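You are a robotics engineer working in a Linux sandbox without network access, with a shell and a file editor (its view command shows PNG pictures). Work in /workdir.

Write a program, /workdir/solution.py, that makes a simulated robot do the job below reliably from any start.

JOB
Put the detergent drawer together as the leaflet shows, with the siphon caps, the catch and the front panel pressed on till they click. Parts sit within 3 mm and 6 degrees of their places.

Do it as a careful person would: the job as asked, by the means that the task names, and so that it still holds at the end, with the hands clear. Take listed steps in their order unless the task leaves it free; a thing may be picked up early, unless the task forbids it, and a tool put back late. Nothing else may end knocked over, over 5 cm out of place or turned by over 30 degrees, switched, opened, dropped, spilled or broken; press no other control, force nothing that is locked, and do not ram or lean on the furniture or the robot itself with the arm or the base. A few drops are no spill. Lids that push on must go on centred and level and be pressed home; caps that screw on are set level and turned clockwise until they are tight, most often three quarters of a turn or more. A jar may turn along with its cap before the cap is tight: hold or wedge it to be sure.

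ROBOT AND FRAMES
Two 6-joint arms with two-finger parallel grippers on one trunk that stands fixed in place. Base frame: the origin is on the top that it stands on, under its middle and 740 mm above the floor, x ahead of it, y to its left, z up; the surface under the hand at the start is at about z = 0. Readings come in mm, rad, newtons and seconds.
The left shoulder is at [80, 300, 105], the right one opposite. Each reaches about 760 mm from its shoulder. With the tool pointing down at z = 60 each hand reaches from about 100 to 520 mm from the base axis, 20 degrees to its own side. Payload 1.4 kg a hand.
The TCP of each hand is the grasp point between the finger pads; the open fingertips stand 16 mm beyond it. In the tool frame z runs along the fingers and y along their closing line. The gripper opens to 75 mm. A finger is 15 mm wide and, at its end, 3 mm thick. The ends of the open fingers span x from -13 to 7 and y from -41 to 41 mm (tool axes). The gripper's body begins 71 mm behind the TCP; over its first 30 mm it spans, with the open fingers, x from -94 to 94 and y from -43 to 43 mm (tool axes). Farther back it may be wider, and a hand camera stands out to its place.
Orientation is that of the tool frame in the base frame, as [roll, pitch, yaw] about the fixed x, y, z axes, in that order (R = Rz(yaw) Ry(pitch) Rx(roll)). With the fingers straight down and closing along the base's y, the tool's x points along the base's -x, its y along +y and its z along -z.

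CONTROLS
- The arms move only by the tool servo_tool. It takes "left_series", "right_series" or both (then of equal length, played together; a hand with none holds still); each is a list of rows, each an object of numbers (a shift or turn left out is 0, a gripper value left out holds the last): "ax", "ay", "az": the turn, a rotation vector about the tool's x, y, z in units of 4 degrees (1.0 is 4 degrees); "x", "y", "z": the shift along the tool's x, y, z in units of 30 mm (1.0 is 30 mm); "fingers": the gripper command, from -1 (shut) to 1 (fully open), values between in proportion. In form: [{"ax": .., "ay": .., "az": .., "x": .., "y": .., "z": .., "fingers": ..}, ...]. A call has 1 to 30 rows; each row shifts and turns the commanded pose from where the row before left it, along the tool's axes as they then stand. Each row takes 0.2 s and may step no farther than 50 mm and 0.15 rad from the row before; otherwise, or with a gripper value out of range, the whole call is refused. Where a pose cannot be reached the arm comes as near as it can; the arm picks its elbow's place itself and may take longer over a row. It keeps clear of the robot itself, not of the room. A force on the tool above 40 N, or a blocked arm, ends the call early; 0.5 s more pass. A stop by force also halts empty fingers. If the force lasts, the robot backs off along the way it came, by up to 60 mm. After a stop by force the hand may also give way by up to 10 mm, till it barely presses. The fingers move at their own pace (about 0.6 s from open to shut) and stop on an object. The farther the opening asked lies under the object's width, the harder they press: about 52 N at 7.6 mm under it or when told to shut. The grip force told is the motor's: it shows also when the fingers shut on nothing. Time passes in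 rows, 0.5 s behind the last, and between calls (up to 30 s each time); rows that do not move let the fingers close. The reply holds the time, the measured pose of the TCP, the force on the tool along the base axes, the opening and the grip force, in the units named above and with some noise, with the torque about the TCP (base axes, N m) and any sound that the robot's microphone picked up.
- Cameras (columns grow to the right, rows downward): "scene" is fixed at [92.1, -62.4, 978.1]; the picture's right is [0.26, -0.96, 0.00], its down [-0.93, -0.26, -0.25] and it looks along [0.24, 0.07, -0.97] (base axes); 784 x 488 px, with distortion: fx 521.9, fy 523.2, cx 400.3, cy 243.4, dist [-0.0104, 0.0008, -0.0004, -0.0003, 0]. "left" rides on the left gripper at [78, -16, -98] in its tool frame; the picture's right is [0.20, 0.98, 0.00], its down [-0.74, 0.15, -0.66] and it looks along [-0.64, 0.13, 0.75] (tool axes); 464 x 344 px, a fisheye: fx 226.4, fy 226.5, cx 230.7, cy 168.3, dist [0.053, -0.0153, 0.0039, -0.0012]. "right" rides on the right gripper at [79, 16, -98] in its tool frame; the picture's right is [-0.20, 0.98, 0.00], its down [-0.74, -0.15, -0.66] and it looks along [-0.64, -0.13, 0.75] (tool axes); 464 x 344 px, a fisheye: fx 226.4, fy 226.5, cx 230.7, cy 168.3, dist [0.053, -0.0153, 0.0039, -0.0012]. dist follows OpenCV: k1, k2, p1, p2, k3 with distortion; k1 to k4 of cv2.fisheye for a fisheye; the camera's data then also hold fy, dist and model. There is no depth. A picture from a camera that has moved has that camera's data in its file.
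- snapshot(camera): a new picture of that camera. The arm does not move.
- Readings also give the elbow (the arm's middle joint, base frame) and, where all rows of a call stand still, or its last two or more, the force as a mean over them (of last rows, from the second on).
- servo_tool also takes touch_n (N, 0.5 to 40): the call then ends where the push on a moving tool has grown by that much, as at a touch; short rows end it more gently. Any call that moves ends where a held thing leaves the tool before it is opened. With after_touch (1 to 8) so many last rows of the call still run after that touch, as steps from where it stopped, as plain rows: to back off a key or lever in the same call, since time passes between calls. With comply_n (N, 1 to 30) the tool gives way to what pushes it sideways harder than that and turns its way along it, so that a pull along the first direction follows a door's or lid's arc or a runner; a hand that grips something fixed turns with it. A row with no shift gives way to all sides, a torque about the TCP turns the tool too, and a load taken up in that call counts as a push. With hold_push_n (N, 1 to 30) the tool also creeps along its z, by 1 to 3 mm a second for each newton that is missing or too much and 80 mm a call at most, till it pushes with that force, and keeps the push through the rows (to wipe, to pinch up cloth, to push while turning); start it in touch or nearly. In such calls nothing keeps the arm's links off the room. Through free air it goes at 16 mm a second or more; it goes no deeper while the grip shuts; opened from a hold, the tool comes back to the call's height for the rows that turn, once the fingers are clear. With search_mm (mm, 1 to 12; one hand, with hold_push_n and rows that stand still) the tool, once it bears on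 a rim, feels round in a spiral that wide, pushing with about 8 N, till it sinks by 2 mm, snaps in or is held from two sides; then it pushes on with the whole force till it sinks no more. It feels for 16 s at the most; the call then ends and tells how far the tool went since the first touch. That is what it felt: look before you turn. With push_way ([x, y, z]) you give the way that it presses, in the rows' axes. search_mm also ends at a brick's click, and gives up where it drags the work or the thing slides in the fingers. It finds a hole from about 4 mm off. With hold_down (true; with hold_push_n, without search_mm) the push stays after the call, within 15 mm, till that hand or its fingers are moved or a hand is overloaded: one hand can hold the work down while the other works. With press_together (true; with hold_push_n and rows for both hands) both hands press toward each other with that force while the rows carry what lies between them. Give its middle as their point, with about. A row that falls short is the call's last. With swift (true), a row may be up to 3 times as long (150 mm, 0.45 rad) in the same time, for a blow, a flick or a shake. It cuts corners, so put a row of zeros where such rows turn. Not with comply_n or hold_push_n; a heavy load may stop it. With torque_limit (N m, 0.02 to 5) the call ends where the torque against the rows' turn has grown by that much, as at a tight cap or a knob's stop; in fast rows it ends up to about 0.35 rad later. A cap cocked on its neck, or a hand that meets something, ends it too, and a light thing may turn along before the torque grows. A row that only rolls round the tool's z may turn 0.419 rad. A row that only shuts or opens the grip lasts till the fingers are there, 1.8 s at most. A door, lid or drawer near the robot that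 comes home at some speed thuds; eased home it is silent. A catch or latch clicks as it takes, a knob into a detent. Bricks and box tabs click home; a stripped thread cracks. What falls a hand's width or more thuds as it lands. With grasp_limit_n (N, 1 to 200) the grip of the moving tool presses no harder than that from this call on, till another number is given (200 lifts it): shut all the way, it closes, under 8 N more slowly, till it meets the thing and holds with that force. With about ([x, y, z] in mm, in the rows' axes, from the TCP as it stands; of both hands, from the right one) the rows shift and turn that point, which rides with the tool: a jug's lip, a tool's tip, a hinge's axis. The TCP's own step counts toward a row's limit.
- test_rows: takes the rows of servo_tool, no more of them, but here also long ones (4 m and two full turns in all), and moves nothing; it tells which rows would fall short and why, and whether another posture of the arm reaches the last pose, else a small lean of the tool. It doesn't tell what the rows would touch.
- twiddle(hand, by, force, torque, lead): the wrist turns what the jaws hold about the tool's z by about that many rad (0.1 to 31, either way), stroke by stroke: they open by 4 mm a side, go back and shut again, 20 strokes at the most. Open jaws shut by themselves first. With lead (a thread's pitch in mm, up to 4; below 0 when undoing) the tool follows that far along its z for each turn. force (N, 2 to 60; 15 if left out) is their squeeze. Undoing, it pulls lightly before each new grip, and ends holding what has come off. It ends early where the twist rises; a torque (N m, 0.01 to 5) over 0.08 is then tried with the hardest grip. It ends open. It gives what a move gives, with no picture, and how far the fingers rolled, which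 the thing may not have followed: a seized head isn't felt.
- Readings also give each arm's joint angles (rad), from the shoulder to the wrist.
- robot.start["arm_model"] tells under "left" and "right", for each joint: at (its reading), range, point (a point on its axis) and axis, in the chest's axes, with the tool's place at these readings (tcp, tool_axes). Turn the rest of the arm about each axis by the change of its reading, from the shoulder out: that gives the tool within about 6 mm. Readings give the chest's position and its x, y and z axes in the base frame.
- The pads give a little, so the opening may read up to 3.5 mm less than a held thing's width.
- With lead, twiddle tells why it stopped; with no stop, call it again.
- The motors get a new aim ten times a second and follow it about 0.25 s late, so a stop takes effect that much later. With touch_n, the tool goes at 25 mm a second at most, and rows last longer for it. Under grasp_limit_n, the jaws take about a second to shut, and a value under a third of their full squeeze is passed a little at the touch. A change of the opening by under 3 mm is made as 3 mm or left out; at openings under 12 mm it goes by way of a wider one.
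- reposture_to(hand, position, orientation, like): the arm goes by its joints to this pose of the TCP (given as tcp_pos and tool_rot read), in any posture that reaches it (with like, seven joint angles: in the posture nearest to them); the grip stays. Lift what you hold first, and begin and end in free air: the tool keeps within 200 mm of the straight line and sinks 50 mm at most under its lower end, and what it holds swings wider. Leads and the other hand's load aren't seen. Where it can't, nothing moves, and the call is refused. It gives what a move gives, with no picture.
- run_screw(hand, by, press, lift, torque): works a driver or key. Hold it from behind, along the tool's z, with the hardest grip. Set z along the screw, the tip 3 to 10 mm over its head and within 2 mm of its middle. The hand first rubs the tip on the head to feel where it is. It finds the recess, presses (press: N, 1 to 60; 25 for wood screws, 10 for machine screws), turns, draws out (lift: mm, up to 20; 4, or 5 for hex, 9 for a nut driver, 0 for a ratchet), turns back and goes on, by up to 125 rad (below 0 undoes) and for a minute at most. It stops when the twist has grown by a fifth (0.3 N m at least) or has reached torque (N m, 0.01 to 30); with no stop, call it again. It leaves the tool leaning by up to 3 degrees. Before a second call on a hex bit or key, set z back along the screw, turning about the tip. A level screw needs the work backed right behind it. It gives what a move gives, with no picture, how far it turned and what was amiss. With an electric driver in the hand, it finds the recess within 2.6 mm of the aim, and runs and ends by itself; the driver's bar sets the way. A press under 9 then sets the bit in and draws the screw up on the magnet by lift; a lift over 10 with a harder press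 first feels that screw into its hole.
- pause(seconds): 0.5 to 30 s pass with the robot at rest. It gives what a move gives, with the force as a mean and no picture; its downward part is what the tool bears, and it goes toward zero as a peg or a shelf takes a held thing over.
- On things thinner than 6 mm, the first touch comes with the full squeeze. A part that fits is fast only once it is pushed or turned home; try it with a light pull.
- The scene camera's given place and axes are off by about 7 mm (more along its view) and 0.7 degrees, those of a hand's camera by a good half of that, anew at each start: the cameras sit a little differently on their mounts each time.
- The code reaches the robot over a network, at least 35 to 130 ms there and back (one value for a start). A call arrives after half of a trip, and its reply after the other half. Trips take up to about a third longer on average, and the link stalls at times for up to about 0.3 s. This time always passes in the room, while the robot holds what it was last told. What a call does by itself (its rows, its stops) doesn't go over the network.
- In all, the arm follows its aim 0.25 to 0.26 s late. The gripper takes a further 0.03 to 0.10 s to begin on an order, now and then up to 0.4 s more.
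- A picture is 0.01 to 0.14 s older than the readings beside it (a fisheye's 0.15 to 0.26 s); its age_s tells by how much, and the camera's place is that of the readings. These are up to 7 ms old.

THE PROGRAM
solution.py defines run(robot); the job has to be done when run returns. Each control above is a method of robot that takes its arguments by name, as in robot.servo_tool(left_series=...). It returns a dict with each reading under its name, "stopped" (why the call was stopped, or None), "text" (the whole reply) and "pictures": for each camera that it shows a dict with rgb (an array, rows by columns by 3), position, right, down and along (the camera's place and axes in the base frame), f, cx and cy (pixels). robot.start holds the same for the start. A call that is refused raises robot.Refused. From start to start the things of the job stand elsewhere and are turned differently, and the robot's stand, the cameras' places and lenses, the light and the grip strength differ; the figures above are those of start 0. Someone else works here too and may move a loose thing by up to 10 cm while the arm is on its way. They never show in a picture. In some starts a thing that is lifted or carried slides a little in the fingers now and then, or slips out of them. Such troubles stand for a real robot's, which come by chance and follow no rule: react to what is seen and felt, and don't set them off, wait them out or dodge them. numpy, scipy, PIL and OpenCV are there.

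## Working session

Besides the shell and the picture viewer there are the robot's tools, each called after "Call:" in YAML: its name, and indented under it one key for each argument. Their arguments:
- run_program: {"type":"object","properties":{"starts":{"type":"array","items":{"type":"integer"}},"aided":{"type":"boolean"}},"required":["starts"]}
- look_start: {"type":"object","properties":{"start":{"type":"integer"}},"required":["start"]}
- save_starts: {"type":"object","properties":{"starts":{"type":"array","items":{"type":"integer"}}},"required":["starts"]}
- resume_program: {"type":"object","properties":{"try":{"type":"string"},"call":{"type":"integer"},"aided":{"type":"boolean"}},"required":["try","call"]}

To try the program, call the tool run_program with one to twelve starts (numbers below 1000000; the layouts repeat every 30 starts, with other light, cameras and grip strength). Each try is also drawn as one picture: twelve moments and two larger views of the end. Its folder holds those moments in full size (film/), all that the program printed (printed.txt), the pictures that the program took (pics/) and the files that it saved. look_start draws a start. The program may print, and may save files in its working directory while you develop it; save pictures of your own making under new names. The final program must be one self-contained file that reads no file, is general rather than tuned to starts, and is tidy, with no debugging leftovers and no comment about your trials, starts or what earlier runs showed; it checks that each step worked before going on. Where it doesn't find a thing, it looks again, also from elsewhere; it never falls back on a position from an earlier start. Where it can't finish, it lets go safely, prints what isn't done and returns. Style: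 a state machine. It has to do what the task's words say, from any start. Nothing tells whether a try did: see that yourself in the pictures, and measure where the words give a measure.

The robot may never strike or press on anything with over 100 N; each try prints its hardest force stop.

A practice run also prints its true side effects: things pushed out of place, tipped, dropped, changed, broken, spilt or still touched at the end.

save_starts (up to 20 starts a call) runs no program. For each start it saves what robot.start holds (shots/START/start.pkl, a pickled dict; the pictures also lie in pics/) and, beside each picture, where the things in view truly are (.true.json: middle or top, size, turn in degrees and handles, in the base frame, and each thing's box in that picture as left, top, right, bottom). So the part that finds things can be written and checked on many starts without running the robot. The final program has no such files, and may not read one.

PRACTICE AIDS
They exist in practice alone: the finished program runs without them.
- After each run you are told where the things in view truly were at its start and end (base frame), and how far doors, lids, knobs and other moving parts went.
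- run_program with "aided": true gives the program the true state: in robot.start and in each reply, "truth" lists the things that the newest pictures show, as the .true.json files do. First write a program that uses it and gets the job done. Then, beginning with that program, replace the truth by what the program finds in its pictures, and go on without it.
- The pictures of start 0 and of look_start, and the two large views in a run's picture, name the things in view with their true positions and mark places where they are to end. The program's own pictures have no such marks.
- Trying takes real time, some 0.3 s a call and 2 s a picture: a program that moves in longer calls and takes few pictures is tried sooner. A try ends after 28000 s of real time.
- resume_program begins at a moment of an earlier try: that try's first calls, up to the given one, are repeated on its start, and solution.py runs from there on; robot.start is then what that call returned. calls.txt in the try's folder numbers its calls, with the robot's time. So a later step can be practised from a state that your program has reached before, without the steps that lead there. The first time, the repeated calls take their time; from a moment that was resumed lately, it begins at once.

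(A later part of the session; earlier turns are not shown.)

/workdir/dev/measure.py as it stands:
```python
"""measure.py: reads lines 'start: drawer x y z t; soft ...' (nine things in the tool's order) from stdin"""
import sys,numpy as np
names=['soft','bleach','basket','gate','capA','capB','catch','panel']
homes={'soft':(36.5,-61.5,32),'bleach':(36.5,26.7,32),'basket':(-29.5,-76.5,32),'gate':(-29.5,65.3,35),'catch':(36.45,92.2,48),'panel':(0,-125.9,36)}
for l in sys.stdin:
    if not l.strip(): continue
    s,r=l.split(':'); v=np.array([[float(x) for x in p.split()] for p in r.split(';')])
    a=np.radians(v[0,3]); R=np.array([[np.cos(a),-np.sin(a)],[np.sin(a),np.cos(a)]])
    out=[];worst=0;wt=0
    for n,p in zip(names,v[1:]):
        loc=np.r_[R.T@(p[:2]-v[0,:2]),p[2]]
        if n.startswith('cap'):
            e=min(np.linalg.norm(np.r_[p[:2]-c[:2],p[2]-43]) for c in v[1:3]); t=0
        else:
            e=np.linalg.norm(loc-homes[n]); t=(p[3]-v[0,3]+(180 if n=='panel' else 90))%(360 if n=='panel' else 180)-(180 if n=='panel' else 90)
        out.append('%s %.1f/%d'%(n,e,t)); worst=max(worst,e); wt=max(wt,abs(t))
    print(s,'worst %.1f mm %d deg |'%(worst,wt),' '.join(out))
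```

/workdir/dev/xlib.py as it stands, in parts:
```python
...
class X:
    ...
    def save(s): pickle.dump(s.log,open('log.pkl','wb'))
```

Call:
run_program:
  starts: [324,325,326,327,328,329,330,331,332,333,334,335]

```text
start 324: the program ran to its end; ended at 692 s after 376 calls; force stops 0; side effects: none; picture: runs/048_start324/film.png
truly, at the start (base frame, mm): detergent drawer middle [308.0, -7.0, 23.0], turned -85.0 degrees; softener cup middle [192.0, -214.0, 28.0], turned 11.0 degrees; bleach cup middle [542.0, 180.0, 28.0], turned -18.0 degrees; tablet basket middle [398.0, 329.0, 28.0], turned -175.0 degrees; liquid gate middle [398.0, -310.0, 37.0], turned -90.0 degrees; siphon cap middle [255.0, -332.0, 14.0], turned -150.0 degrees; siphon cap middle [495.0, -163.0, 34.0], turned -90.0 degrees; release catch middle [265.0, -165.0, 14.0], turned -77.0 degrees; drawer front panel middle [365.0, 193.0, 15.0], turned -170.0 degrees; detergent drawer leaflet middle [704.0, -52.0, 133.0], turned -89.0 degrees
truly, at the end (base frame, mm): detergent drawer middle [311.0, -3.0, 23.0], turned -84.0 degrees; softener cup middle [254.0, -45.0, 32.0], turned -84.0 degrees; bleach cup middle [342.0, -36.0, 32.0], turned -84.0 degrees; tablet basket middle [232.0, 19.0, 32.0], turned -84.0 degrees; liquid gate middle [373.0, 33.0, 35.0], turned -84.0 degrees; siphon cap middle [342.0, -36.0, 43.0], turned -95.0 degrees; siphon cap middle [254.0, -45.0, 43.0], turned 70.0 degrees; release catch middle [407.0, -30.0, 48.0], turned -85.0 degrees; drawer front panel middle [187.0, -16.0, 36.0], turned -84.0 degrees

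start 325: the program ran to its end; ended at 648 s after 367 calls; force stops 0; side effects: none; picture: runs/048_start325/film.png
truly, at the start (base frame, mm): detergent drawer middle [352.0, -15.0, 23.0], turned -90.0 degrees; softener cup middle [182.0, -195.0, 28.0], turned -122.0 degrees; bleach cup middle [401.0, 247.0, 28.0], turned 40.0 degrees; tablet basket middle [490.0, 123.0, 28.0], turned -66.0 degrees; liquid gate middle [398.0, -310.0, 37.0], turned -90.0 degrees; siphon cap middle [290.0, -192.0, 34.0], turned -69.0 degrees; siphon cap middle [534.0, -119.0, 34.0], turned -86.0 degrees; release catch middle [423.0, -145.0, 10.0], turned -116.0 degrees; drawer front panel middle [230.0, 155.0, 15.0], turned -31.0 degrees; detergent drawer leaflet middle [686.0, -7.0, 133.0], turned -90.0 degrees
truly, at the end (base frame, mm): detergent drawer middle [359.0, -21.0, 23.0], turned -91.0 degrees; softener cup middle [297.0, -57.0, 32.0], turned -91.0 degrees; bleach cup middle [386.0, -58.0, 32.0], turned -90.0 degrees; tablet basket middle [283.0, 9.0, 32.0], turned -91.0 degrees; liquid gate middle [425.0, 8.0, 35.0], turned 89.0 degrees; siphon cap middle [386.0, -58.0, 43.0], turned 175.0 degrees; siphon cap middle [297.0, -57.0, 43.0], turned -70.0 degrees; release catch middle [451.0, -59.0, 48.0], turned -90.0 degrees; drawer front panel middle [234.0, -20.0, 36.0], turned -91.0 degrees

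start 326: the program ran to its end; ended at 770 s after 423 calls; force stops 0; side effects: none; picture: runs/048_start326/film.png
truly, at the start (base frame, mm): detergent drawer middle [247.0, 81.0, 23.0], turned -89.0 degrees; softener cup middle [254.0, -50.0, 28.0], turned 120.0 degrees; bleach cup middle [243.0, 465.0, 28.0], turned -148.0 degrees; tablet basket middle [482.0, 272.0, 28.0], turned 149.0 degrees; liquid gate middle [348.0, -210.0, 37.0], turned -90.0 degrees; siphon cap middle [255.0, -168.0, 14.0], turned -37.0 degrees; siphon cap middle [482.0, -18.0, 14.0], turned 69.0 degrees; release catch middle [352.0, -74.0, 14.0], turned -103.0 degrees; drawer front panel middle [335.0, 287.0, 15.0], turned 32.0 degrees; detergent drawer leaflet middle [642.0, 179.0, 133.0], turned -93.0 degrees
truly, at the end (base frame, mm): detergent drawer middle [249.0, 87.0, 23.0], turned -88.0 degrees; softener cup middle [188.0, 49.0, 32.0], turned -88.0 degrees; bleach cup middle [276.0, 52.0, 32.0], turned 92.0 degrees; tablet basket middle [173.0, 115.0, 32.0], turned 92.0 degrees; liquid gate middle [314.0, 118.0, 35.0], turned -88.0 degrees; siphon cap middle [188.0, 49.0, 43.0], turned -75.0 degrees; siphon cap middle [276.0, 52.0, 43.0], turned 78.0 degrees; release catch middle [342.0, 53.0, 48.0], turned -89.0 degrees; drawer front panel middle [124.0, 83.0, 36.0], turned -88.0 degrees
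halted: left arm: stopped in row 7 (left hand): the held thing left the tool; the commanded pose is now the measured one

start 327: the program ran to its end; ended at 794 s after 439 calls; force stops 0; side effects: none; picture: runs/048_start327/film.png
truly, at the start (base frame, mm): detergent drawer middle [360.0, 0.0, 23.0], turned -90.0 degrees; softener cup middle [182.0, -138.0, 28.0], turned -100.0 degrees; bleach cup middle [463.0, 207.0, 28.0], turned 106.0 degrees; tablet basket middle [564.0, 325.0, 28.0], turned -90.0 degrees; liquid gate middle [398.0, -310.0, 37.0], turned -90.0 degrees; siphon cap middle [276.0, -193.0, 34.0], turned -100.0 degrees; siphon cap middle [360.0, -235.0, 14.0], turned -174.0 degrees; release catch middle [371.0, -125.0, 10.0], turned -90.0 degrees; drawer front panel middle [286.0, 171.0, 15.0], turned -14.0 degrees; detergent drawer leaflet middle [617.0, -96.0, 133.0], turned -93.0 degrees
truly, at the end (base frame, mm): detergent drawer middle [365.0, -3.0, 23.0], turned -89.0 degrees; softener cup middle [303.0, -40.0, 32.0], turned -89.0 degrees; bleach cup middle [392.0, -39.0, 32.0], turned 91.0 degrees; tablet basket middle [288.0, 25.0, 32.0], turned -89.0 degrees; liquid gate middle [429.0, 28.0, 35.0], turned -89.0 degrees; siphon cap middle [392.0, -39.0, 43.0], turned -93.0 degrees; siphon cap middle [303.0, -40.0, 43.0], turned -85.0 degrees; release catch middle [457.0, -38.0, 48.0], turned -89.0 degrees; drawer front panel middle [239.0, -5.0, 36.0], turned -89.0 degrees
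halted: left arm: stopped in row 7 (left hand): the held thing left the tool; the commanded pose is now the measured one

start 328: the program ran to its end; ended at 763 s after 378 calls; force stops 0; side effects: none; picture: runs/048_start328/film.png
truly, at the start (base frame, mm): detergent drawer middle [369.0, 101.0, 23.0], turned -89.0 degrees; softener cup middle [204.0, -209.0, 28.0], turned 126.0 degrees; bleach cup middle [490.0, -39.0, 28.0], turned -122.0 degrees; tablet basket middle [350.0, 423.0, 28.0], turned 80.0 degrees; liquid gate middle [398.0, -210.0, 37.0], turned -90.0 degrees; siphon cap middle [323.0, -72.0, 34.0], turned -114.0 degrees; siphon cap middle [527.0, -138.0, 14.0], turned -88.0 degrees; release catch middle [402.0, -66.0, 14.0], turned -74.0 degrees; drawer front panel middle [225.0, 272.0, 15.0], turned -1.0 degrees; detergent drawer leaflet middle [709.0, 30.0, 133.0], turned -89.0 degrees
truly, at the end (base frame, mm): detergent drawer middle [374.0, 103.0, 23.0], turned -90.0 degrees; softener cup middle [312.0, 66.0, 32.0], turned -91.0 degrees; bleach cup middle [401.0, 67.0, 32.0], turned -90.0 degrees; tablet basket middle [297.0, 133.0, 32.0], turned -90.0 degrees; liquid gate middle [439.0, 132.0, 35.0], turned -90.0 degrees; siphon cap middle [401.0, 67.0, 43.0], turned -100.0 degrees; siphon cap middle [312.0, 66.0, 43.0], turned 124.0 degrees; release catch middle [466.0, 66.0, 48.0], turned -90.0 degrees; drawer front panel middle [248.0, 103.0, 36.0], turned -90.0 degrees

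start 329: the program ran to its end; ended at 618 s after 355 calls; force stops 0; side effects: none; picture: runs/048_start329/film.png
truly, at the start (base frame, mm): detergent drawer middle [353.0, -11.0, 23.0], turned -88.0 degrees; softener cup middle [164.0, -338.0, 28.0], turned 90.0 degrees; bleach cup middle [253.0, 266.0, 28.0], turned -123.0 degrees; tablet basket middle [363.0, 248.0, 28.0], turned -125.0 degrees; liquid gate middle [398.0, -310.0, 37.0], turned -90.0 degrees; siphon cap middle [198.0, -240.0, 34.0], turned -114.0 degrees; siphon cap middle [464.0, -161.0, 34.0], turned -65.0 degrees; release catch middle [372.0, -180.0, 14.0], turned -73.0 degrees; drawer front panel middle [269.0, 121.0, 15.0], turned 4.0 degrees; detergent drawer leaflet middle [619.0, -76.0, 133.0], turned -84.0 degrees
truly, at the end (base frame, mm): detergent drawer middle [361.0, -15.0, 23.0], turned -88.0 degrees; softener cup middle [300.0, -53.0, 32.0], turned -88.0 degrees; bleach cup middle [389.0, -51.0, 32.0], turned 92.0 degrees; tablet basket middle [283.0, 13.0, 32.0], turned -88.0 degrees; liquid gate middle [425.0, 17.0, 35.0], turned -87.0 degrees; siphon cap middle [389.0, -51.0, 43.0], turned -84.0 degrees; siphon cap middle [300.0, -53.0, 43.0], turned -48.0 degrees; release catch middle [454.0, -48.0, 48.0], turned 92.0 degrees; drawer front panel middle [236.0, -19.0, 36.0], turned -88.0 degrees

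start 330: the program ran to its end; ended at 717 s after 407 calls; force stops 0; side effects: none; picture: runs/048_start330/film.png
truly, at the start (base frame, mm): detergent drawer middle [278.0, 41.0, 23.0], turned -73.0 degrees; softener cup middle [57.0, -114.0, 28.0], turned -145.0 degrees; bleach cup middle [472.0, -24.0, 28.0], turned -19.0 degrees; tablet basket middle [310.0, 374.0, 28.0], turned 64.0 degrees; liquid gate middle [348.0, -260.0, 37.0], turned -90.0 degrees; siphon cap middle [241.0, -213.0, 34.0], turned -108.0 degrees; siphon cap middle [347.0, -171.0, 14.0], turned -56.0 degrees; release catch middle [316.0, -101.0, 14.0], turned -91.0 degrees; drawer front panel middle [234.0, 243.0, 15.0], turned 159.0 degrees; detergent drawer leaflet middle [654.0, 38.0, 133.0], turned -93.0 degrees
truly, at the end (base frame, mm): detergent drawer middle [276.0, 44.0, 23.0], turned -72.0 degrees; softener cup middle [228.0, -9.0, 32.0], turned 108.0 degrees; bleach cup middle [313.0, 18.0, 32.0], turned -72.0 degrees; tablet basket middle [194.0, 49.0, 32.0], turned -72.0 degrees; liquid gate middle [329.0, 92.0, 35.0], turned -73.0 degrees; siphon cap middle [228.0, -9.0, 43.0], turned 64.0 degrees; siphon cap middle [313.0, 18.0, 43.0], turned -163.0 degrees; release catch middle [375.0, 37.0, 48.0], turned -72.0 degrees; drawer front panel middle [156.0, 6.0, 36.0], turned -72.0 degrees
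halted: left arm: it fell short

start 331: the program ran to its end; ended at 728 s after 416 calls; force stops 0; side effects: none; picture: runs/048_start331/film.png
truly, at the start (base frame, mm): detergent drawer middle [372.0, 3.0, 23.0], turned -93.0 degrees; softener cup middle [132.0, -94.0, 28.0], turned 139.0 degrees; bleach cup middle [442.0, 161.0, 28.0], turned -57.0 degrees; tablet basket middle [549.0, 34.0, 28.0], turned 9.0 degrees; liquid gate middle [398.0, -310.0, 37.0], turned -90.0 degrees; siphon cap middle [333.0, -229.0, 14.0], turned 23.0 degrees; siphon cap middle [541.0, -116.0, 14.0], turned 125.0 degrees; release catch middle [335.0, -110.0, 14.0], turned -61.0 degrees; drawer front panel middle [304.0, 233.0, 15.0], turned 94.0 degrees; detergent drawer leaflet middle [708.0, 37.0, 133.0], turned -88.0 degrees
truly, at the end (base frame, mm): detergent drawer middle [379.0, 0.0, 23.0], turned -93.0 degrees; softener cup middle [316.0, -33.0, 32.0], turned 88.0 degrees; bleach cup middle [404.0, -37.0, 32.0], turned -93.0 degrees; tablet basket middle [304.0, 33.0, 32.0], turned -93.0 degrees; liquid gate middle [445.0, 27.0, 35.0], turned 87.0 degrees; siphon cap middle [404.0, -37.0, 43.0], turned 120.0 degrees; siphon cap middle [316.0, -33.0, 43.0], turned 67.0 degrees; release catch middle [469.0, -40.0, 48.0], turned -93.0 degrees; drawer front panel middle [253.0, 6.0, 36.0], turned -93.0 degrees

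start 332: the program ran to its end; ended at 818 s after 425 calls; force stops 0; side effects: none; picture: runs/048_start332/film.png
truly, at the start (base frame, mm): detergent drawer middle [342.0, 124.0, 23.0], turned -90.0 degrees; softener cup middle [526.0, 73.0, 28.0], turned -152.0 degrees; bleach cup middle [358.0, 366.0, 28.0], turned -31.0 degrees; tablet basket middle [486.0, 383.0, 28.0], turned 35.0 degrees; liquid gate middle [398.0, -160.0, 37.0], turned -90.0 degrees; siphon cap middle [205.0, -109.0, 14.0], turned -62.0 degrees; siphon cap middle [434.0, -57.0, 14.0], turned 10.0 degrees; release catch middle [424.0, 6.0, 10.0], turned 12.0 degrees; drawer front panel middle [224.0, 270.0, 15.0], turned -2.0 degrees; detergent drawer leaflet middle [696.0, 153.0, 133.0], turned -92.0 degrees
truly, at the end (base frame, mm): detergent drawer middle [350.0, 118.0, 23.0], turned -91.0 degrees; softener cup middle [287.0, 83.0, 32.0], turned -91.0 degrees; bleach cup middle [375.0, 81.0, 32.0], turned -92.0 degrees; tablet basket middle [274.0, 149.0, 32.0], turned 88.0 degrees; liquid gate middle [415.0, 146.0, 35.0], turned -91.0 degrees; siphon cap middle [287.0, 83.0, 43.0], turned -149.0 degrees; siphon cap middle [375.0, 81.0, 43.0], turned 76.0 degrees; release catch middle [441.0, 79.0, 48.0], turned 89.0 degrees; drawer front panel middle [224.0, 121.0, 36.0], turned -92.0 degrees

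start 333: the program ran to its end; ended at 1031 s after 537 calls; force stops 0; side effects: none; picture: runs/048_start333/film.png
truly, at the start (base frame, mm): detergent drawer middle [310.0, 14.0, 23.0], turned -71.0 degrees; softener cup middle [300.0, -149.0, 28.0], turned 117.0 degrees; bleach cup middle [341.0, 259.0, 28.0], turned -72.0 degrees; tablet basket middle [531.0, 207.0, 28.0], turned -55.0 degrees; liquid gate middle [398.0, -310.0, 37.0], turned -90.0 degrees; siphon cap middle [160.0, -153.0, 14.0], turned -93.0 degrees; siphon cap middle [529.0, -91.0, 14.0], turned 30.0 degrees; release catch middle [527.0, -4.0, 14.0], turned -83.0 degrees; drawer front panel middle [246.0, 224.0, 15.0], turned 92.0 degrees; detergent drawer leaflet middle [712.0, -42.0, 133.0], turned -90.0 degrees
truly, at the end (base frame, mm): detergent drawer middle [306.0, 16.0, 23.0], turned -71.0 degrees; softener cup middle [261.0, -38.0, 32.0], turned 109.0 degrees; bleach cup middle [344.0, -9.0, 32.0], turned -70.0 degrees; tablet basket middle [224.0, 18.0, 32.0], turned -71.0 degrees; liquid gate middle [358.0, 66.0, 35.0], turned 109.0 degrees; siphon cap middle [261.0, -38.0, 43.0], turned -25.0 degrees; siphon cap middle [344.0, -9.0, 43.0], turned -89.0 degrees; release catch middle [405.0, 12.0, 48.0], turned 109.0 degrees; drawer front panel middle [188.0, -26.0, 36.0], turned -71.0 degrees

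start 334: the program ran to its end; ended at 772 s after 415 calls; force stops 0; side effects: none; picture: runs/048_start334/film.png
truly, at the start (base frame, mm): detergent drawer middle [347.0, 60.0, 23.0], turned -98.0 degrees; softener cup middle [161.0, -123.0, 28.0], turned -139.0 degrees; bleach cup middle [464.0, 238.0, 28.0], turned -18.0 degrees; tablet basket middle [556.0, 384.0, 28.0], turned -63.0 degrees; liquid gate middle [398.0, -210.0, 37.0], turned -90.0 degrees; siphon cap middle [323.0, -177.0, 14.0], turned -158.0 degrees; siphon cap middle [463.0, -141.0, 34.0], turned -79.0 degrees; release catch middle [510.0, -20.0, 10.0], turned -162.0 degrees; drawer front panel middle [266.0, 211.0, 15.0], turned 6.0 degrees; detergent drawer leaflet middle [670.0, 53.0, 133.0], turned -83.0 degrees
truly, at the end (base frame, mm): detergent drawer middle [354.0, 61.0, 23.0], turned -96.0 degrees; softener cup middle [288.0, 32.0, 32.0], turned -96.0 degrees; bleach cup middle [377.0, 23.0, 32.0], turned -96.0 degrees; tablet basket middle [281.0, 98.0, 32.0], turned -96.0 degrees; liquid gate middle [422.0, 83.0, 35.0], turned -96.0 degrees; siphon cap middle [288.0, 32.0, 43.0], turned -139.0 degrees; siphon cap middle [377.0, 23.0, 43.0], turned 173.0 degrees; release catch middle [441.0, 15.0, 48.0], turned -96.0 degrees; drawer front panel middle [229.0, 75.0, 36.0], turned -96.0 degrees
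halted: left arm: stopped in row 7 (left hand): the held thing left the tool; the commanded pose is now the measured one

start 335: the program ran to its end; ended at 620 s after 352 calls; force stops 0; side effects: none; picture: runs/048_start335/film.png
truly, at the start (base frame, mm): detergent drawer middle [282.0, 110.0, 23.0], turned -90.0 degrees; softener cup middle [127.0, -23.0, 28.0], turned -55.0 degrees; bleach cup middle [338.0, 489.0, 28.0], turned 89.0 degrees; tablet basket middle [423.0, 389.0, 28.0], turned -176.0 degrees; liquid gate middle [348.0, -210.0, 37.0], turned -90.0 degrees; siphon cap middle [159.0, -104.0, 34.0], turned -115.0 degrees; siphon cap middle [276.0, -112.0, 34.0], turned -58.0 degrees; release catch middle [332.0, -90.0, 14.0], turned -70.0 degrees; drawer front panel middle [321.0, 316.0, 15.0], turned 75.0 degrees; detergent drawer leaflet middle [588.0, 32.0, 133.0], turned -85.0 degrees
truly, at the end (base frame, mm): detergent drawer middle [287.0, 108.0, 23.0], turned -90.0 degrees; softener cup middle [226.0, 71.0, 32.0], turned 90.0 degrees; bleach cup middle [314.0, 72.0, 32.0], turned -90.0 degrees; tablet basket middle [211.0, 138.0, 32.0], turned -91.0 degrees; liquid gate middle [352.0, 138.0, 35.0], turned -91.0 degrees; siphon cap middle [314.0, 72.0, 43.0], turned 65.0 degrees; siphon cap middle [226.0, 71.0, 43.0], turned 93.0 degrees; release catch middle [379.0, 71.0, 48.0], turned 89.0 degrees; drawer front panel middle [162.0, 109.0, 36.0], turned -90.0 degrees
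```

```bash
cd /workdir; cat > /tmp/m48.txt <<'EOF'
324: 311 -3 23 -84; 254 -45 32 -84; 342 -36 32 -84; 232 19 32 -84; 373 33 35 -84; 342 -36 43 0; 254 -45 43 0; 407 -30 48 -85; 187 -16 36 -84
325: 359 -21 23 -91; 297 -57 32 -91; 386 -58 32 -90; 283 9 32 -91; 425 8 35 89; 386 -58 43 0; 297 -57 43 0; 451 -59 48 -90; 234 -20 36 -91
326: 249 87 23 -88; 188 49 32 -88; 276 52 32 92; 173 115 32 92; 314 118 35 -88; 188 49 43 0; 276 52 43 0; 342 53 48 -89; 124 83 36 -88
327: 365 -3 23 -89; 303 -40 32 -89; 392 -39 32 91; 288 25 32 -89; 429 28 35 -89; 392 -39 43 0; 303 -40 43 0; 457 -38 48 -89; 239 -5 36 -89
328: 374 103 23 -90; 312 66 32 -91; 401 67 32 -90; 297 133 32 -90; 439 132 35 -90; 401 67 43 0; 312 66 43 0; 466 66 48 -90; 248 103 36 -90
329: 361 -15 23 -88; 300 -53 32 -88; 389 -51 32 92; 283 13 32 -88; 425 17 35 -87; 389 -51 43 0; 300 -53 43 0; 454 -48 48 92; 236 -19 36 -88
330: 276 44 23 -72; 228 -9 32 108; 313 18 32 -72; 194 49 32 -72; 329 92 35 -73; 228 -9 43 0; 313 18 43 0; 375 37 48 -72; 156 6 36 -72
331: 379 0 23 -93; 316 -33 32 88; 404 -37 32 -93; 304 33 32 -93; 445 27 35 87; 404 -37 43 0; 316 -33 43 0; 469 -40 48 -93; 253 6 36 -93
332: 350 118 23 -91; 287 83 32 -91; 375 81 32 -92; 274 149 32 88; 415 146 35 -91; 287 83 43 0; 375 81 43 0; 441 79 48 89; 224 121 36 -92
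333: 306 16 23 -71; 261 -38 32 109; 344 -9 32 -70; 224 18 32 -71; 358 66 35 109; 261 -38 43 0; 344 -9 43 0; 405 12 48 109; 188 -26 36 -71
334: 354 61 23 -96; 288 32 32 -96; 377 23 32 -96; 281 98 32 -96; 422 83 35 -96; 288 32 43 0; 377 23 43 0; 441 15 48 -96; 229 75 36 -96
335: 287 108 23 -90; 226 71 32 90; 314 72 32 -90; 211 138 32 -91; 352 138 35 -91; 314 72 43 0; 226 71 43 0; 379 71 48 89; 162 109 36 -90
EOF
python3 dev/measure.py < /tmp/m48.txt | cut -d'|' -f1 | paste -sd';'
for s in 326 327 334; do echo == $s; cat runs/048_start$s/printed.txt | cut -c1-80; grep -v "servo_tool$\|snapshot$" runs/048_start$s/calls.txt | head -3; done; head -30 dev/drops.py
```

```text
324 worst 1.2 mm 1 deg ;325 worst 1.5 mm 1 deg ;326 worst 1.9 mm 1 deg ;327 worst 1.3 mm 0 deg ;328 worst 0.7 mm 1 deg ;329 worst 1.3 mm 1 deg ;330 worst 1.1 mm 1 deg ;331 worst 1.2 mm 1 deg ;332 worst 1.1 mm 1 deg ;333 worst 1.5 mm 1 deg ;334 worst 1.3 mm 0 deg ;335 worst 1.3 mm 1 deg 
== 326
halted: left arm: stopped in row 7 (left hand): the held thing left the tool; th
== 327
halted: left arm: stopped in row 7 (left hand): the held thing left the tool; th
== 334
halted: left arm: stopped in row 7 (left hand): the held thing left the tool; th
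# ---- development only: deliberate drops, to practise the recovery
_DROPS = {}
_init0 = Job.__init__
def _init1(J, robot):
    _init0(J, robot)
    r = np.random.default_rng(int(robot.start['pictures']['scene']['rgb'].sum()))
    for n, p in DROP_CHANCE.items():
        if r.random() < p: _DROPS[n] = ('lift' if r.random() < 0.7 else 'carry', r.uniform(0.3, 1))
    print('drops', _DROPS)
Job.__init__ = _init1
def _let_go(J, arm):
    how = _DROPS.pop(J.part.name); say('DROP', J.part.name, how[0], J.part.middle().round(), loud=True)
    arm.send([grip_row(min(J.width + 16, 75)), {}, {}, {}]); arm.fingers(max(J.width - 8, 0))
    raise Halted(arm, 'dropped on purpose')
_follow0 = Drive.follow
def _follow1(arm, path, width=None, still=3):
    J = _JOB[0] if _JOB else None
    if J and J.part and J.part.parent is arm.tool and J.part.name in _DROPS:
        how, share = _DROPS[J.part.name]
        far = np.linalg.norm((arm.tool_at(np.array(path[-1]))[:3, 3] - arm.tool.world()[:3, 3])[:2]) > 60
        if how == 'lift':
            _follow0(arm, path[:max(2, int(len(path) * share + 0.5))], width, 1); _let_go(J, arm)
        elif far:
            P = np.array([arm.q] + list(path)); d = np.r_[0, np.cumsum(np.linalg.norm(np.diff(P, axis=0), axis=1) + 1e-9)]
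            s = d[-1] * (share - 0.15); k = np.searchsorted(d, s)
            _follow0(arm, list(P[1:k]) + [P[k - 1] + (P[k] - P[k - 1]) * (s - d[k - 1]) / (d[k] - d[k - 1])], width, 1); _let_go(J, arm)
    return _follow0(arm, path, width, still)
Drive.follow = _follow1
```

```bash
cd /workdir; python3 - <<'EOF'
from PIL import Image, ImageDraw
import glob
W=Image.new('RGB',(8*232,3*2*172))
for r,s in enumerate((326,327,334)):
    P=[p for p in sorted(glob.glob('runs/048_start%d/pics/*_left.png'%s)) if int(p.split('/')[-1].split('_')[0])>14][:16]
    for i,p in enumerate(P):
        im=Image.open(p).convert('RGB').resize((232,172)); ImageDraw.Draw(im).text((30,3),'%d %s'%(s,p.split('/')[-1][:3]),fill=(255,0,0))
        W.paste(im,(232*(i%8),172*(2*r+i//8)))
W.save('view/a.png')
EOF
```

```text
(no output)
```

View /workdir/view/a.png

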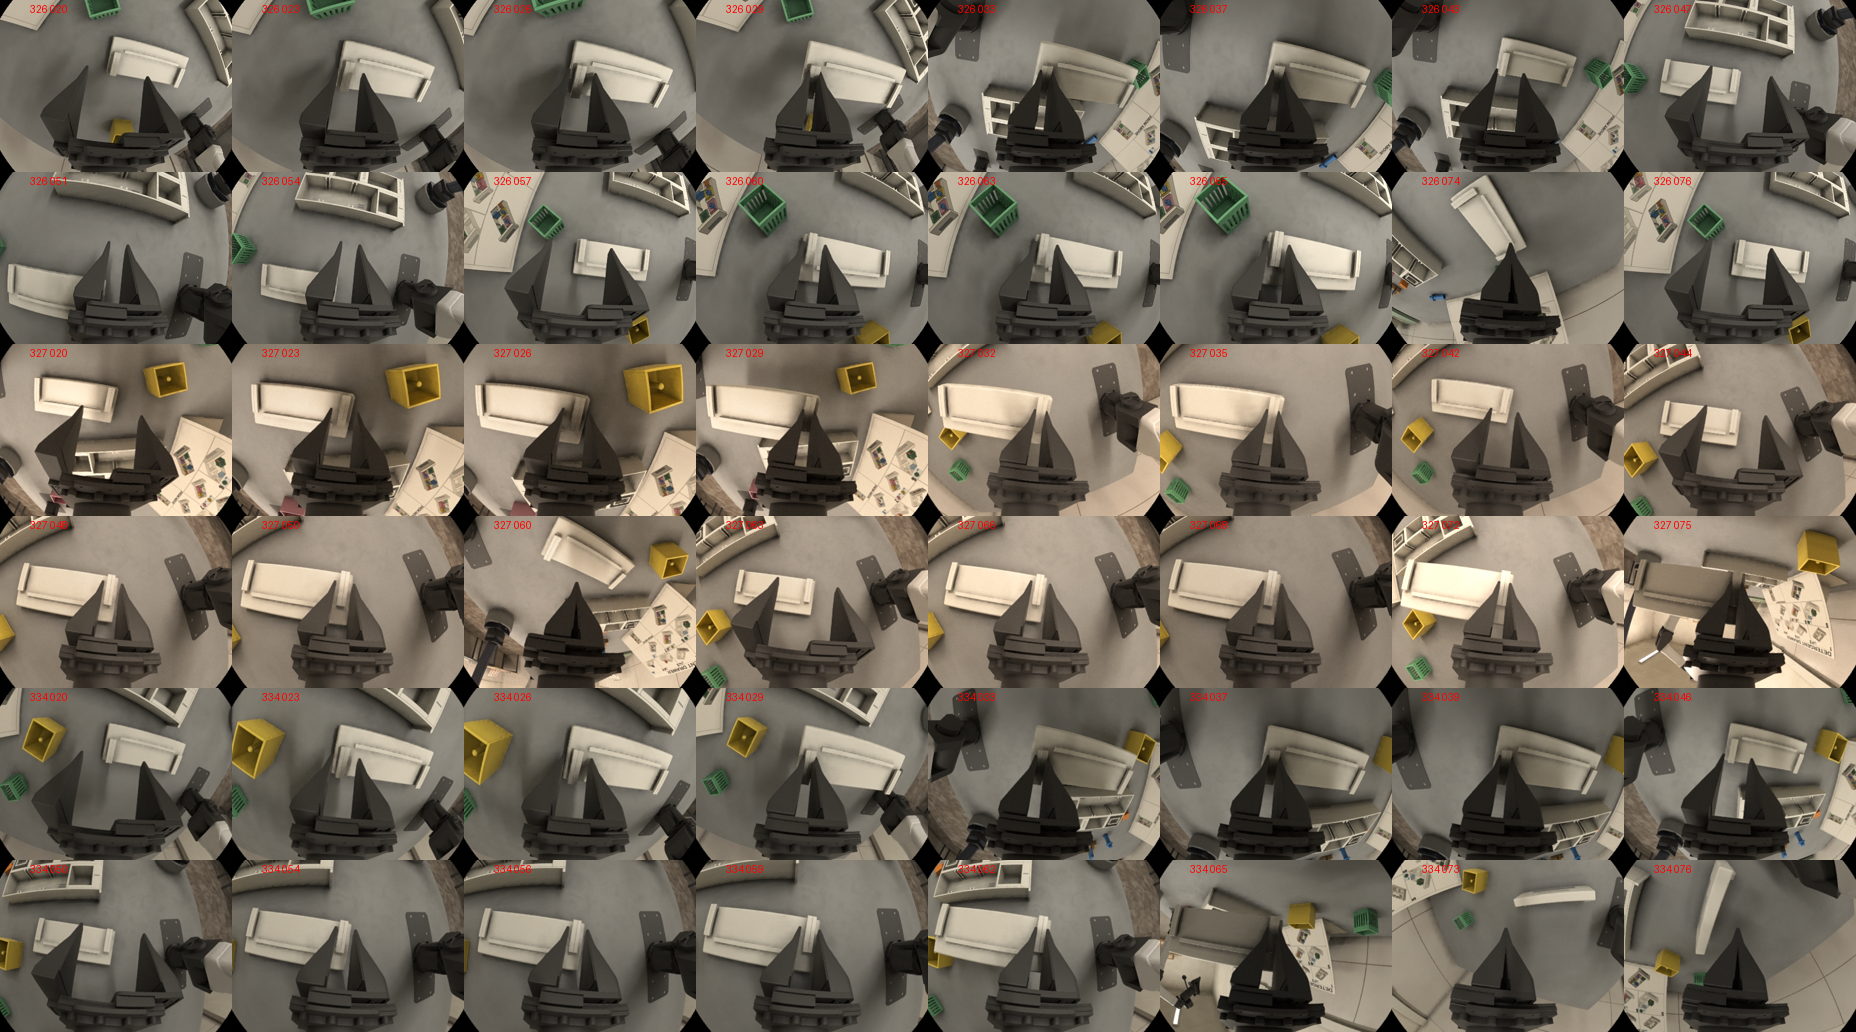

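```bash
cd /workdir; dev/build.sh "LIMIT=3600\nOVERLAYS=True"; grep -n "def grip" -A28 src/h_job.py; grep -n "def straddle" -A30 src/h_job.py; grep -n "PANEL = " -B12 -A10 src/c_*.py src/b_*.py 2>/dev/null | cut -c1-190
```

```text
380:    def grip(self):
381-        """Shuts the fingers on the part and lifts it."""
382-        arm, width = self.arm, self.arm.width
383-        arm.fingers(max(self.width - 8, 0))
384-        if self.holds() and -3.8 < arm.width - self.width < 2.2:
385-            self.world.pinch(self.part, arm, self.grasp)
386-            self.rise(arm)
387-            return self.carry
388-        arm.fingers(width)
389-        self.shun(self.tool_at_part())
390-        self.part.unsettle(3, 5)
391-        return self.back_off
392-
393-    def back_off(self):
394-        """Draws the empty hand up and looks at the part anew; unless that fits well, without regard to where it was."""
395-        world, part = self.world, self.part
396-        self.rise(self.arm)
397-        world.look(self.arm, [part])
398-        if world.seen(part) and part.score < 0.85 and not part.parent:
399-            world.seek(part)
400-        return self.plan
401-
402-    def carry(self):
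403-        """Takes the part over its place, and sees whether it can still be left there."""
404-        world, arm, part = self.world, self.arm, self.part
405-        world.look(arm, [part])
406-        if self.holds() and self.can_leave() and self.go_over(self.tool_at_place(), round(arm.width)):
407-            before = self.tool_at_place()
408-            part.unsettle(0.5, 1)
356:    def straddle(self):
357-        """Comes down with a finger on either side of the part."""
358-        world, arm, part, goal = self.world, self.arm, self.part, self.tool_at_part
359-        width = self.opening(goal())
360-        if width is None:
361-            self.shun(goal())
362-            return self.plan
363-        self.descend(shifted(goal(), (self.take.stroke + 6) * EZ), width)
364-        height = 0.3
365-        for tolerance in (2.5, 2.5, 4):
366-            if not (self.come_down(goal, self.take.stroke - 2, [part], 1.6) and part.oriented):
367-                return self.back_off
368-            self.sink(goal(), height, 5)
369-            world.look(arm, [part])
370-            if 1.2 < self.height_over(goal()) < 6:
371-                arm.creep(arm.joints_for(shifted(arm.tool.world(), -self.height_over(goal()) * EZ)))
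372-            if abs(self.height_over(goal())) < tolerance and self.beside(goal()) < tolerance:
373-                return self.grip
374-            height += np.clip(-self.height_over(goal()), 0, 6)
375-            part.unsettle(1, 2)
376-            self.sink(goal(), self.take.stroke, 8)
377-        self.shun(goal())
378-        return self.back_off
379-
380-    def grip(self):
381-        """Shuts the fingers on the part and lifts it."""
382-        arm, width = self.arm, self.arm.width
383-        arm.fingers(max(self.width - 8, 0))
384-        if self.holds() and -3.8 < arm.width - self.width < 2.2:
385-            self.world.pinch(self.part, arm, self.grasp)
386-            self.rise(arm)
src/c_parts.py-56-
src/c_parts.py-57-def cup_kind(half, colour, stem):
src/c_parts.py-58-    heights = [59, 57, 55, 48, 36]
src/c_parts.py-59-    pinches = [(0, 50, grid([0], [0, 12 - half, half - 12], heights), 0)]
src/c_parts.py-60-    pinches += [(1, 2 * half, grid([0, -13, 13], [0], heights), 0) if half <= 30 else (2, 55.8, grid([-21, 21], [-34, 34], [27.9]), 0)]
src/c_parts.py-61-    pinches += [(0, 3, grid([-23.6, 23.6], [0], [56, 50]), 1.5), (1, 3, grid([0], [1.4 - half, half - 1.4], [56, 50]), 1)] * stem
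src/c_parts.py-62-    return Kind(cup_shape(half, stem), colour, (UPRIGHT,), (about(EX, 90), about(EY, 90), about(EX, 180)), HALF_TURN, pinches)
src/c_parts.py-63-
src/c_parts.py-64-
src/c_parts.py-65-DRAWER = Kind(drawer_shape(), None)
src/c_parts.py-66-LEAFLET = Kind(leaflet_shape(), None, enough=0.3)
src/c_parts.py-67-STAND = Kind(Shape([box(-40, 40, 2.5, 25, 0, 21), box(-40, 40, -25, -2.5, 0, 21), box(-40, 40, -2.5, 2.5, 0, 6)]), BROWN, turns=HALF_TURN, enough=0.55)
src/c_parts.py:68:PANEL = Kind(panel_shape(), None, (UPRIGHT, about(EX, 90)), (), (0,),
src/c_parts.py-69-             [(1, 19.6, grid([0, -20, 20, -40, 40], [-9.8], [65, 67]), 0),
src/c_parts.py-70-              (0, 11.3, grid([-72, 72], [9.5, 10.5, 11.5, 12.5, 13.5], [28, 38]), 0)],
src/c_parts.py-71-             leans=tuple(about(EX, angle) for angle in (-65, -45, -25, 25, 45, 65)))
src/c_parts.py-72-CATCH = Kind(Shape([box(-10, 10, -15, 15, 0, 27.7, 1.6)], 1.5), ORANGE, (UPRIGHT, about(EY, 90)),
src/c_parts.py-73-             (about(EX, 90), about(EX, 180)), HALF_TURN,
src/c_parts.py-74-             [(0, 20, grid([0], [0, -5, 5], [31, 29, 27, 22, 14, 5]), 0),
src/c_parts.py-75-              (1, 30, grid([0, -4, 4, -8, 8], [0], [31, 29, 27, 24, 20, 14, 5, 0]), 0)])
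src/c_parts.py-76-GATE = Kind(Shape([box(-32, 32, -1.8, 1.8, 0, 49.6, 1), box(-17.7, 17.7, -5.6, 5.6, 47.5, 61.8, 1.5)], 2), BLUE,
src/c_parts.py-77-            (about(EX, 85.3),), (about(EX, 180),), HALF_TURN,
src/c_parts.py-78-            [(1, 12, grid([0], [0], [58, 60, 62]), 0), (0, 36, grid([0], [0, -4, -8, 4, 8], [58, 61]), 0),
```

Call:
run_program:
  starts: [326,327,334,239]
  aided: true

```text
start 326: the program ran to its end; ended at 808 s after 436 calls; force stops 0; side effects: none; picture: runs/049_start326/film.png
truly, at the start (base frame, mm): detergent drawer middle [247.0, 81.0, 23.0], turned -89.0 degrees; softener cup middle [254.0, -50.0, 28.0], turned 120.0 degrees; bleach cup middle [243.0, 465.0, 28.0], turned -148.0 degrees; tablet basket middle [482.0, 272.0, 28.0], turned 149.0 degrees; liquid gate middle [348.0, -210.0, 37.0], turned -90.0 degrees; siphon cap middle [255.0, -168.0, 14.0], turned -37.0 degrees; siphon cap middle [482.0, -18.0, 14.0], turned 69.0 degrees; release catch middle [352.0, -74.0, 14.0], turned -103.0 degrees; drawer front panel middle [335.0, 287.0, 15.0], turned 32.0 degrees; detergent drawer leaflet middle [642.0, 179.0, 133.0], turned -93.0 degrees
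truly, at the end (base frame, mm): detergent drawer middle [249.0, 74.0, 23.0], turned -89.0 degrees; softener cup middle [188.0, 37.0, 32.0], turned -89.0 degrees; bleach cup middle [276.0, 38.0, 32.0], turned 91.0 degrees; tablet basket middle [173.0, 102.0, 32.0], turned 91.0 degrees; liquid gate middle [314.0, 105.0, 35.0], turned -89.0 degrees; siphon cap middle [188.0, 37.0, 43.0], turned 165.0 degrees; siphon cap middle [276.0, 38.0, 43.0], turned 76.0 degrees; release catch middle [342.0, 39.0, 48.0], turned -90.0 degrees; drawer front panel middle [124.0, 72.0, 36.0], turned -89.0 degrees
halted: left arm: stopped in row 8 (left hand): the held thing left the tool; the commanded pose is now the measured one
[70 140s] recover panel cpu 20
[70 140s] lose panel cpu 20
[71 141s] search panel cpu 20
[162 294s] push catch cpu 36
[433 796s] finish second cap cpu 96
[435 808s] plans/taps panel:4/3 catch:1/0 gate:1/0 basket:1/0 bleach:1/0 softener:1/0 first:2/0 second:2/1

start 327: the program ran to its end; ended at 984 s after 551 calls; force stops 0; side effects: none; picture: runs/049_start327/film.png
truly, at the start (base frame, mm): detergent drawer middle [360.0, 0.0, 23.0], turned -90.0 degrees; softener cup middle [182.0, -138.0, 28.0], turned -100.0 degrees; bleach cup middle [463.0, 207.0, 28.0], turned 106.0 degrees; tablet basket middle [564.0, 325.0, 28.0], turned -90.0 degrees; liquid gate middle [398.0, -310.0, 37.0], turned -90.0 degrees; siphon cap middle [276.0, -193.0, 34.0], turned -100.0 degrees; siphon cap middle [360.0, -235.0, 14.0], turned -174.0 degrees; release catch middle [371.0, -125.0, 10.0], turned -90.0 degrees; drawer front panel middle [286.0, 171.0, 15.0], turned -14.0 degrees; detergent drawer leaflet middle [617.0, -96.0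, 133.0], turned -93.0 degrees
truly, at the end (base frame, mm): detergent drawer middle [364.0, 8.0, 23.0], turned -88.0 degrees; softener cup middle [305.0, -30.0, 32.0], turned -88.0 degrees; bleach cup middle [393.0, -27.0, 32.0], turned 92.0 degrees; tablet basket middle [287.0, 35.0, 32.0], turned -88.0 degrees; liquid gate middle [429.0, 41.0, 35.0], turned -88.0 degrees; siphon cap middle [393.0, -27.0, 43.0], turned 142.0 degrees; siphon cap middle [305.0, -30.0, 43.0], turned -73.0 degrees; release catch middle [458.0, -24.0, 48.0], turned -87.0 degrees; drawer front panel middle [239.0, 4.0, 36.0], turned -87.0 degrees
halted: left arm: stopped in row 12 (left hand): the held thing left the tool; the commanded pose is now the measured one
[23 61s] recover panel cpu 17
[23 61s] lose panel cpu 17
[24 62s] search panel cpu 17
halted: left arm: stopped in row 7 (left hand): the held thing left the tool; the commanded pose is now the measured one
[42 106s] recover panel cpu 27
[42 106s] lose panel cpu 27
[43 109s] search panel cpu 27
[548 973s] finish second cap cpu 128
[550 983s] plans/taps panel:4/3 catch:3/7 gate:1/0 basket:1/0 bleach:1/0 softener:1/0 first:2/0 second:4/0

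start 334: the program ran to its end; ended at 964 s after 512 calls; force stops 0; side effects: none; picture: runs/049_start334/film.png
truly, at the start (base frame, mm): detergent drawer middle [347.0, 60.0, 23.0], turned -98.0 degrees; softener cup middle [161.0, -123.0, 28.0], turned -139.0 degrees; bleach cup middle [464.0, 238.0, 28.0], turned -18.0 degrees; tablet basket middle [556.0, 384.0, 28.0], turned -63.0 degrees; liquid gate middle [398.0, -210.0, 37.0], turned -90.0 degrees; siphon cap middle [323.0, -177.0, 14.0], turned -158.0 degrees; siphon cap middle [463.0, -141.0, 34.0], turned -79.0 degrees; release catch middle [510.0, -20.0, 10.0], turned -162.0 degrees; drawer front panel middle [266.0, 211.0, 15.0], turned 6.0 degrees; detergent drawer leaflet middle [670.0, 53.0, 133.0], turned -83.0 degrees
truly, at the end (base frame, mm): detergent drawer middle [348.0, 64.0, 23.0], turned -98.0 degrees; softener cup middle [283.0, 37.0, 32.0], turned -98.0 degrees; bleach cup middle [369.0, 25.0, 32.0], turned -98.0 degrees; tablet basket middle [276.0, 103.0, 32.0], turned -98.0 degrees; liquid gate middle [416.0, 85.0, 35.0], turned -98.0 degrees; siphon cap middle [283.0, 37.0, 43.0], turned 116.0 degrees; siphon cap middle [369.0, 25.0, 43.0], turned -54.0 degrees; release catch middle [434.0, 16.0, 48.0], turned -98.0 degrees; drawer front panel middle [223.0, 81.0, 36.0], turned -97.0 degrees
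halted: left arm: stopped in row 10 (left hand): the held thing left the tool; the commanded pose is now the measured one
[68 142s] recover panel cpu 20
[68 142s] lose panel cpu 20
[69 144s] search panel cpu 20
halted: right arm: stopped in row 3 (right hand): the arm was blocked; the commanded pose is now the measured one
[225 431s] recover catch cpu 51
halted: left arm: stopped in row 4 (left hand): the held thing left the tool; the commanded pose is now the measured one
[418 759s] recover second cap cpu 79
[418 759s] lose second cap cpu 79
[419 762s] search second cap cpu 79
[471 880s] inspect second cap cpu 95
[508 948s] finish second cap cpu 104
[511 964s] plans/taps panel:6/3 catch:2/0 gate:1/0 basket:1/0 bleach:1/0 softener:1/0 first:1/0 second:5/0

start 239: the program ran to its end; ended at 730 s after 403 calls; force stops 0; side effects: none; picture: runs/049_start239/film.png
truly, at the start (base frame, mm): detergent drawer middle [353.0, -11.0, 23.0], turned -88.0 degrees; softener cup middle [164.0, -338.0, 28.0], turned 90.0 degrees; bleach cup middle [253.0, 266.0, 28.0], turned -123.0 degrees; tablet basket middle [363.0, 248.0, 28.0], turned -125.0 degrees; liquid gate middle [398.0, -310.0, 37.0], turned -90.0 degrees; siphon cap middle [198.0, -240.0, 34.0], turned -114.0 degrees; siphon cap middle [464.0, -161.0, 34.0], turned -65.0 degrees; release catch middle [372.0, -180.0, 14.0], turned -73.0 degrees; drawer front panel middle [269.0, 121.0, 15.0], turned 4.0 degrees; detergent drawer leaflet middle [619.0, -76.0, 133.0], turned -84.0 degrees
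truly, at the end (base frame, mm): detergent drawer middle [355.0, -6.0, 23.0], turned -87.0 degrees; softener cup middle [295.0, -44.0, 32.0], turned 93.0 degrees; bleach cup middle [384.0, -41.0, 32.0], turned 93.0 degrees; tablet basket middle [277.0, 20.0, 32.0], turned 93.0 degrees; liquid gate middle [419.0, 28.0, 35.0], turned 93.0 degrees; siphon cap middle [295.0, -44.0, 43.0], turned 51.0 degrees; siphon cap middle [384.0, -41.0, 43.0], turned 178.0 degrees; release catch middle [449.0, -37.0, 48.0], turned 93.0 degrees; drawer front panel middle [230.0, -12.0, 36.0], turned -87.0 degrees
halted: left arm: stopped in row 9 (left hand): the held thing left the tool; the commanded pose is now the measured one
[53 130s] recover panel cpu 30
[53 130s] lose panel cpu 30
[54 132s] search panel cpu 31
[400 719s] finish second cap cpu 90
[402 730s] plans/taps panel:4/3 catch:1/0 gate:1/0 basket:1/0 bleach:1/0 softener:1/0 first:1/0 second:1/2
```

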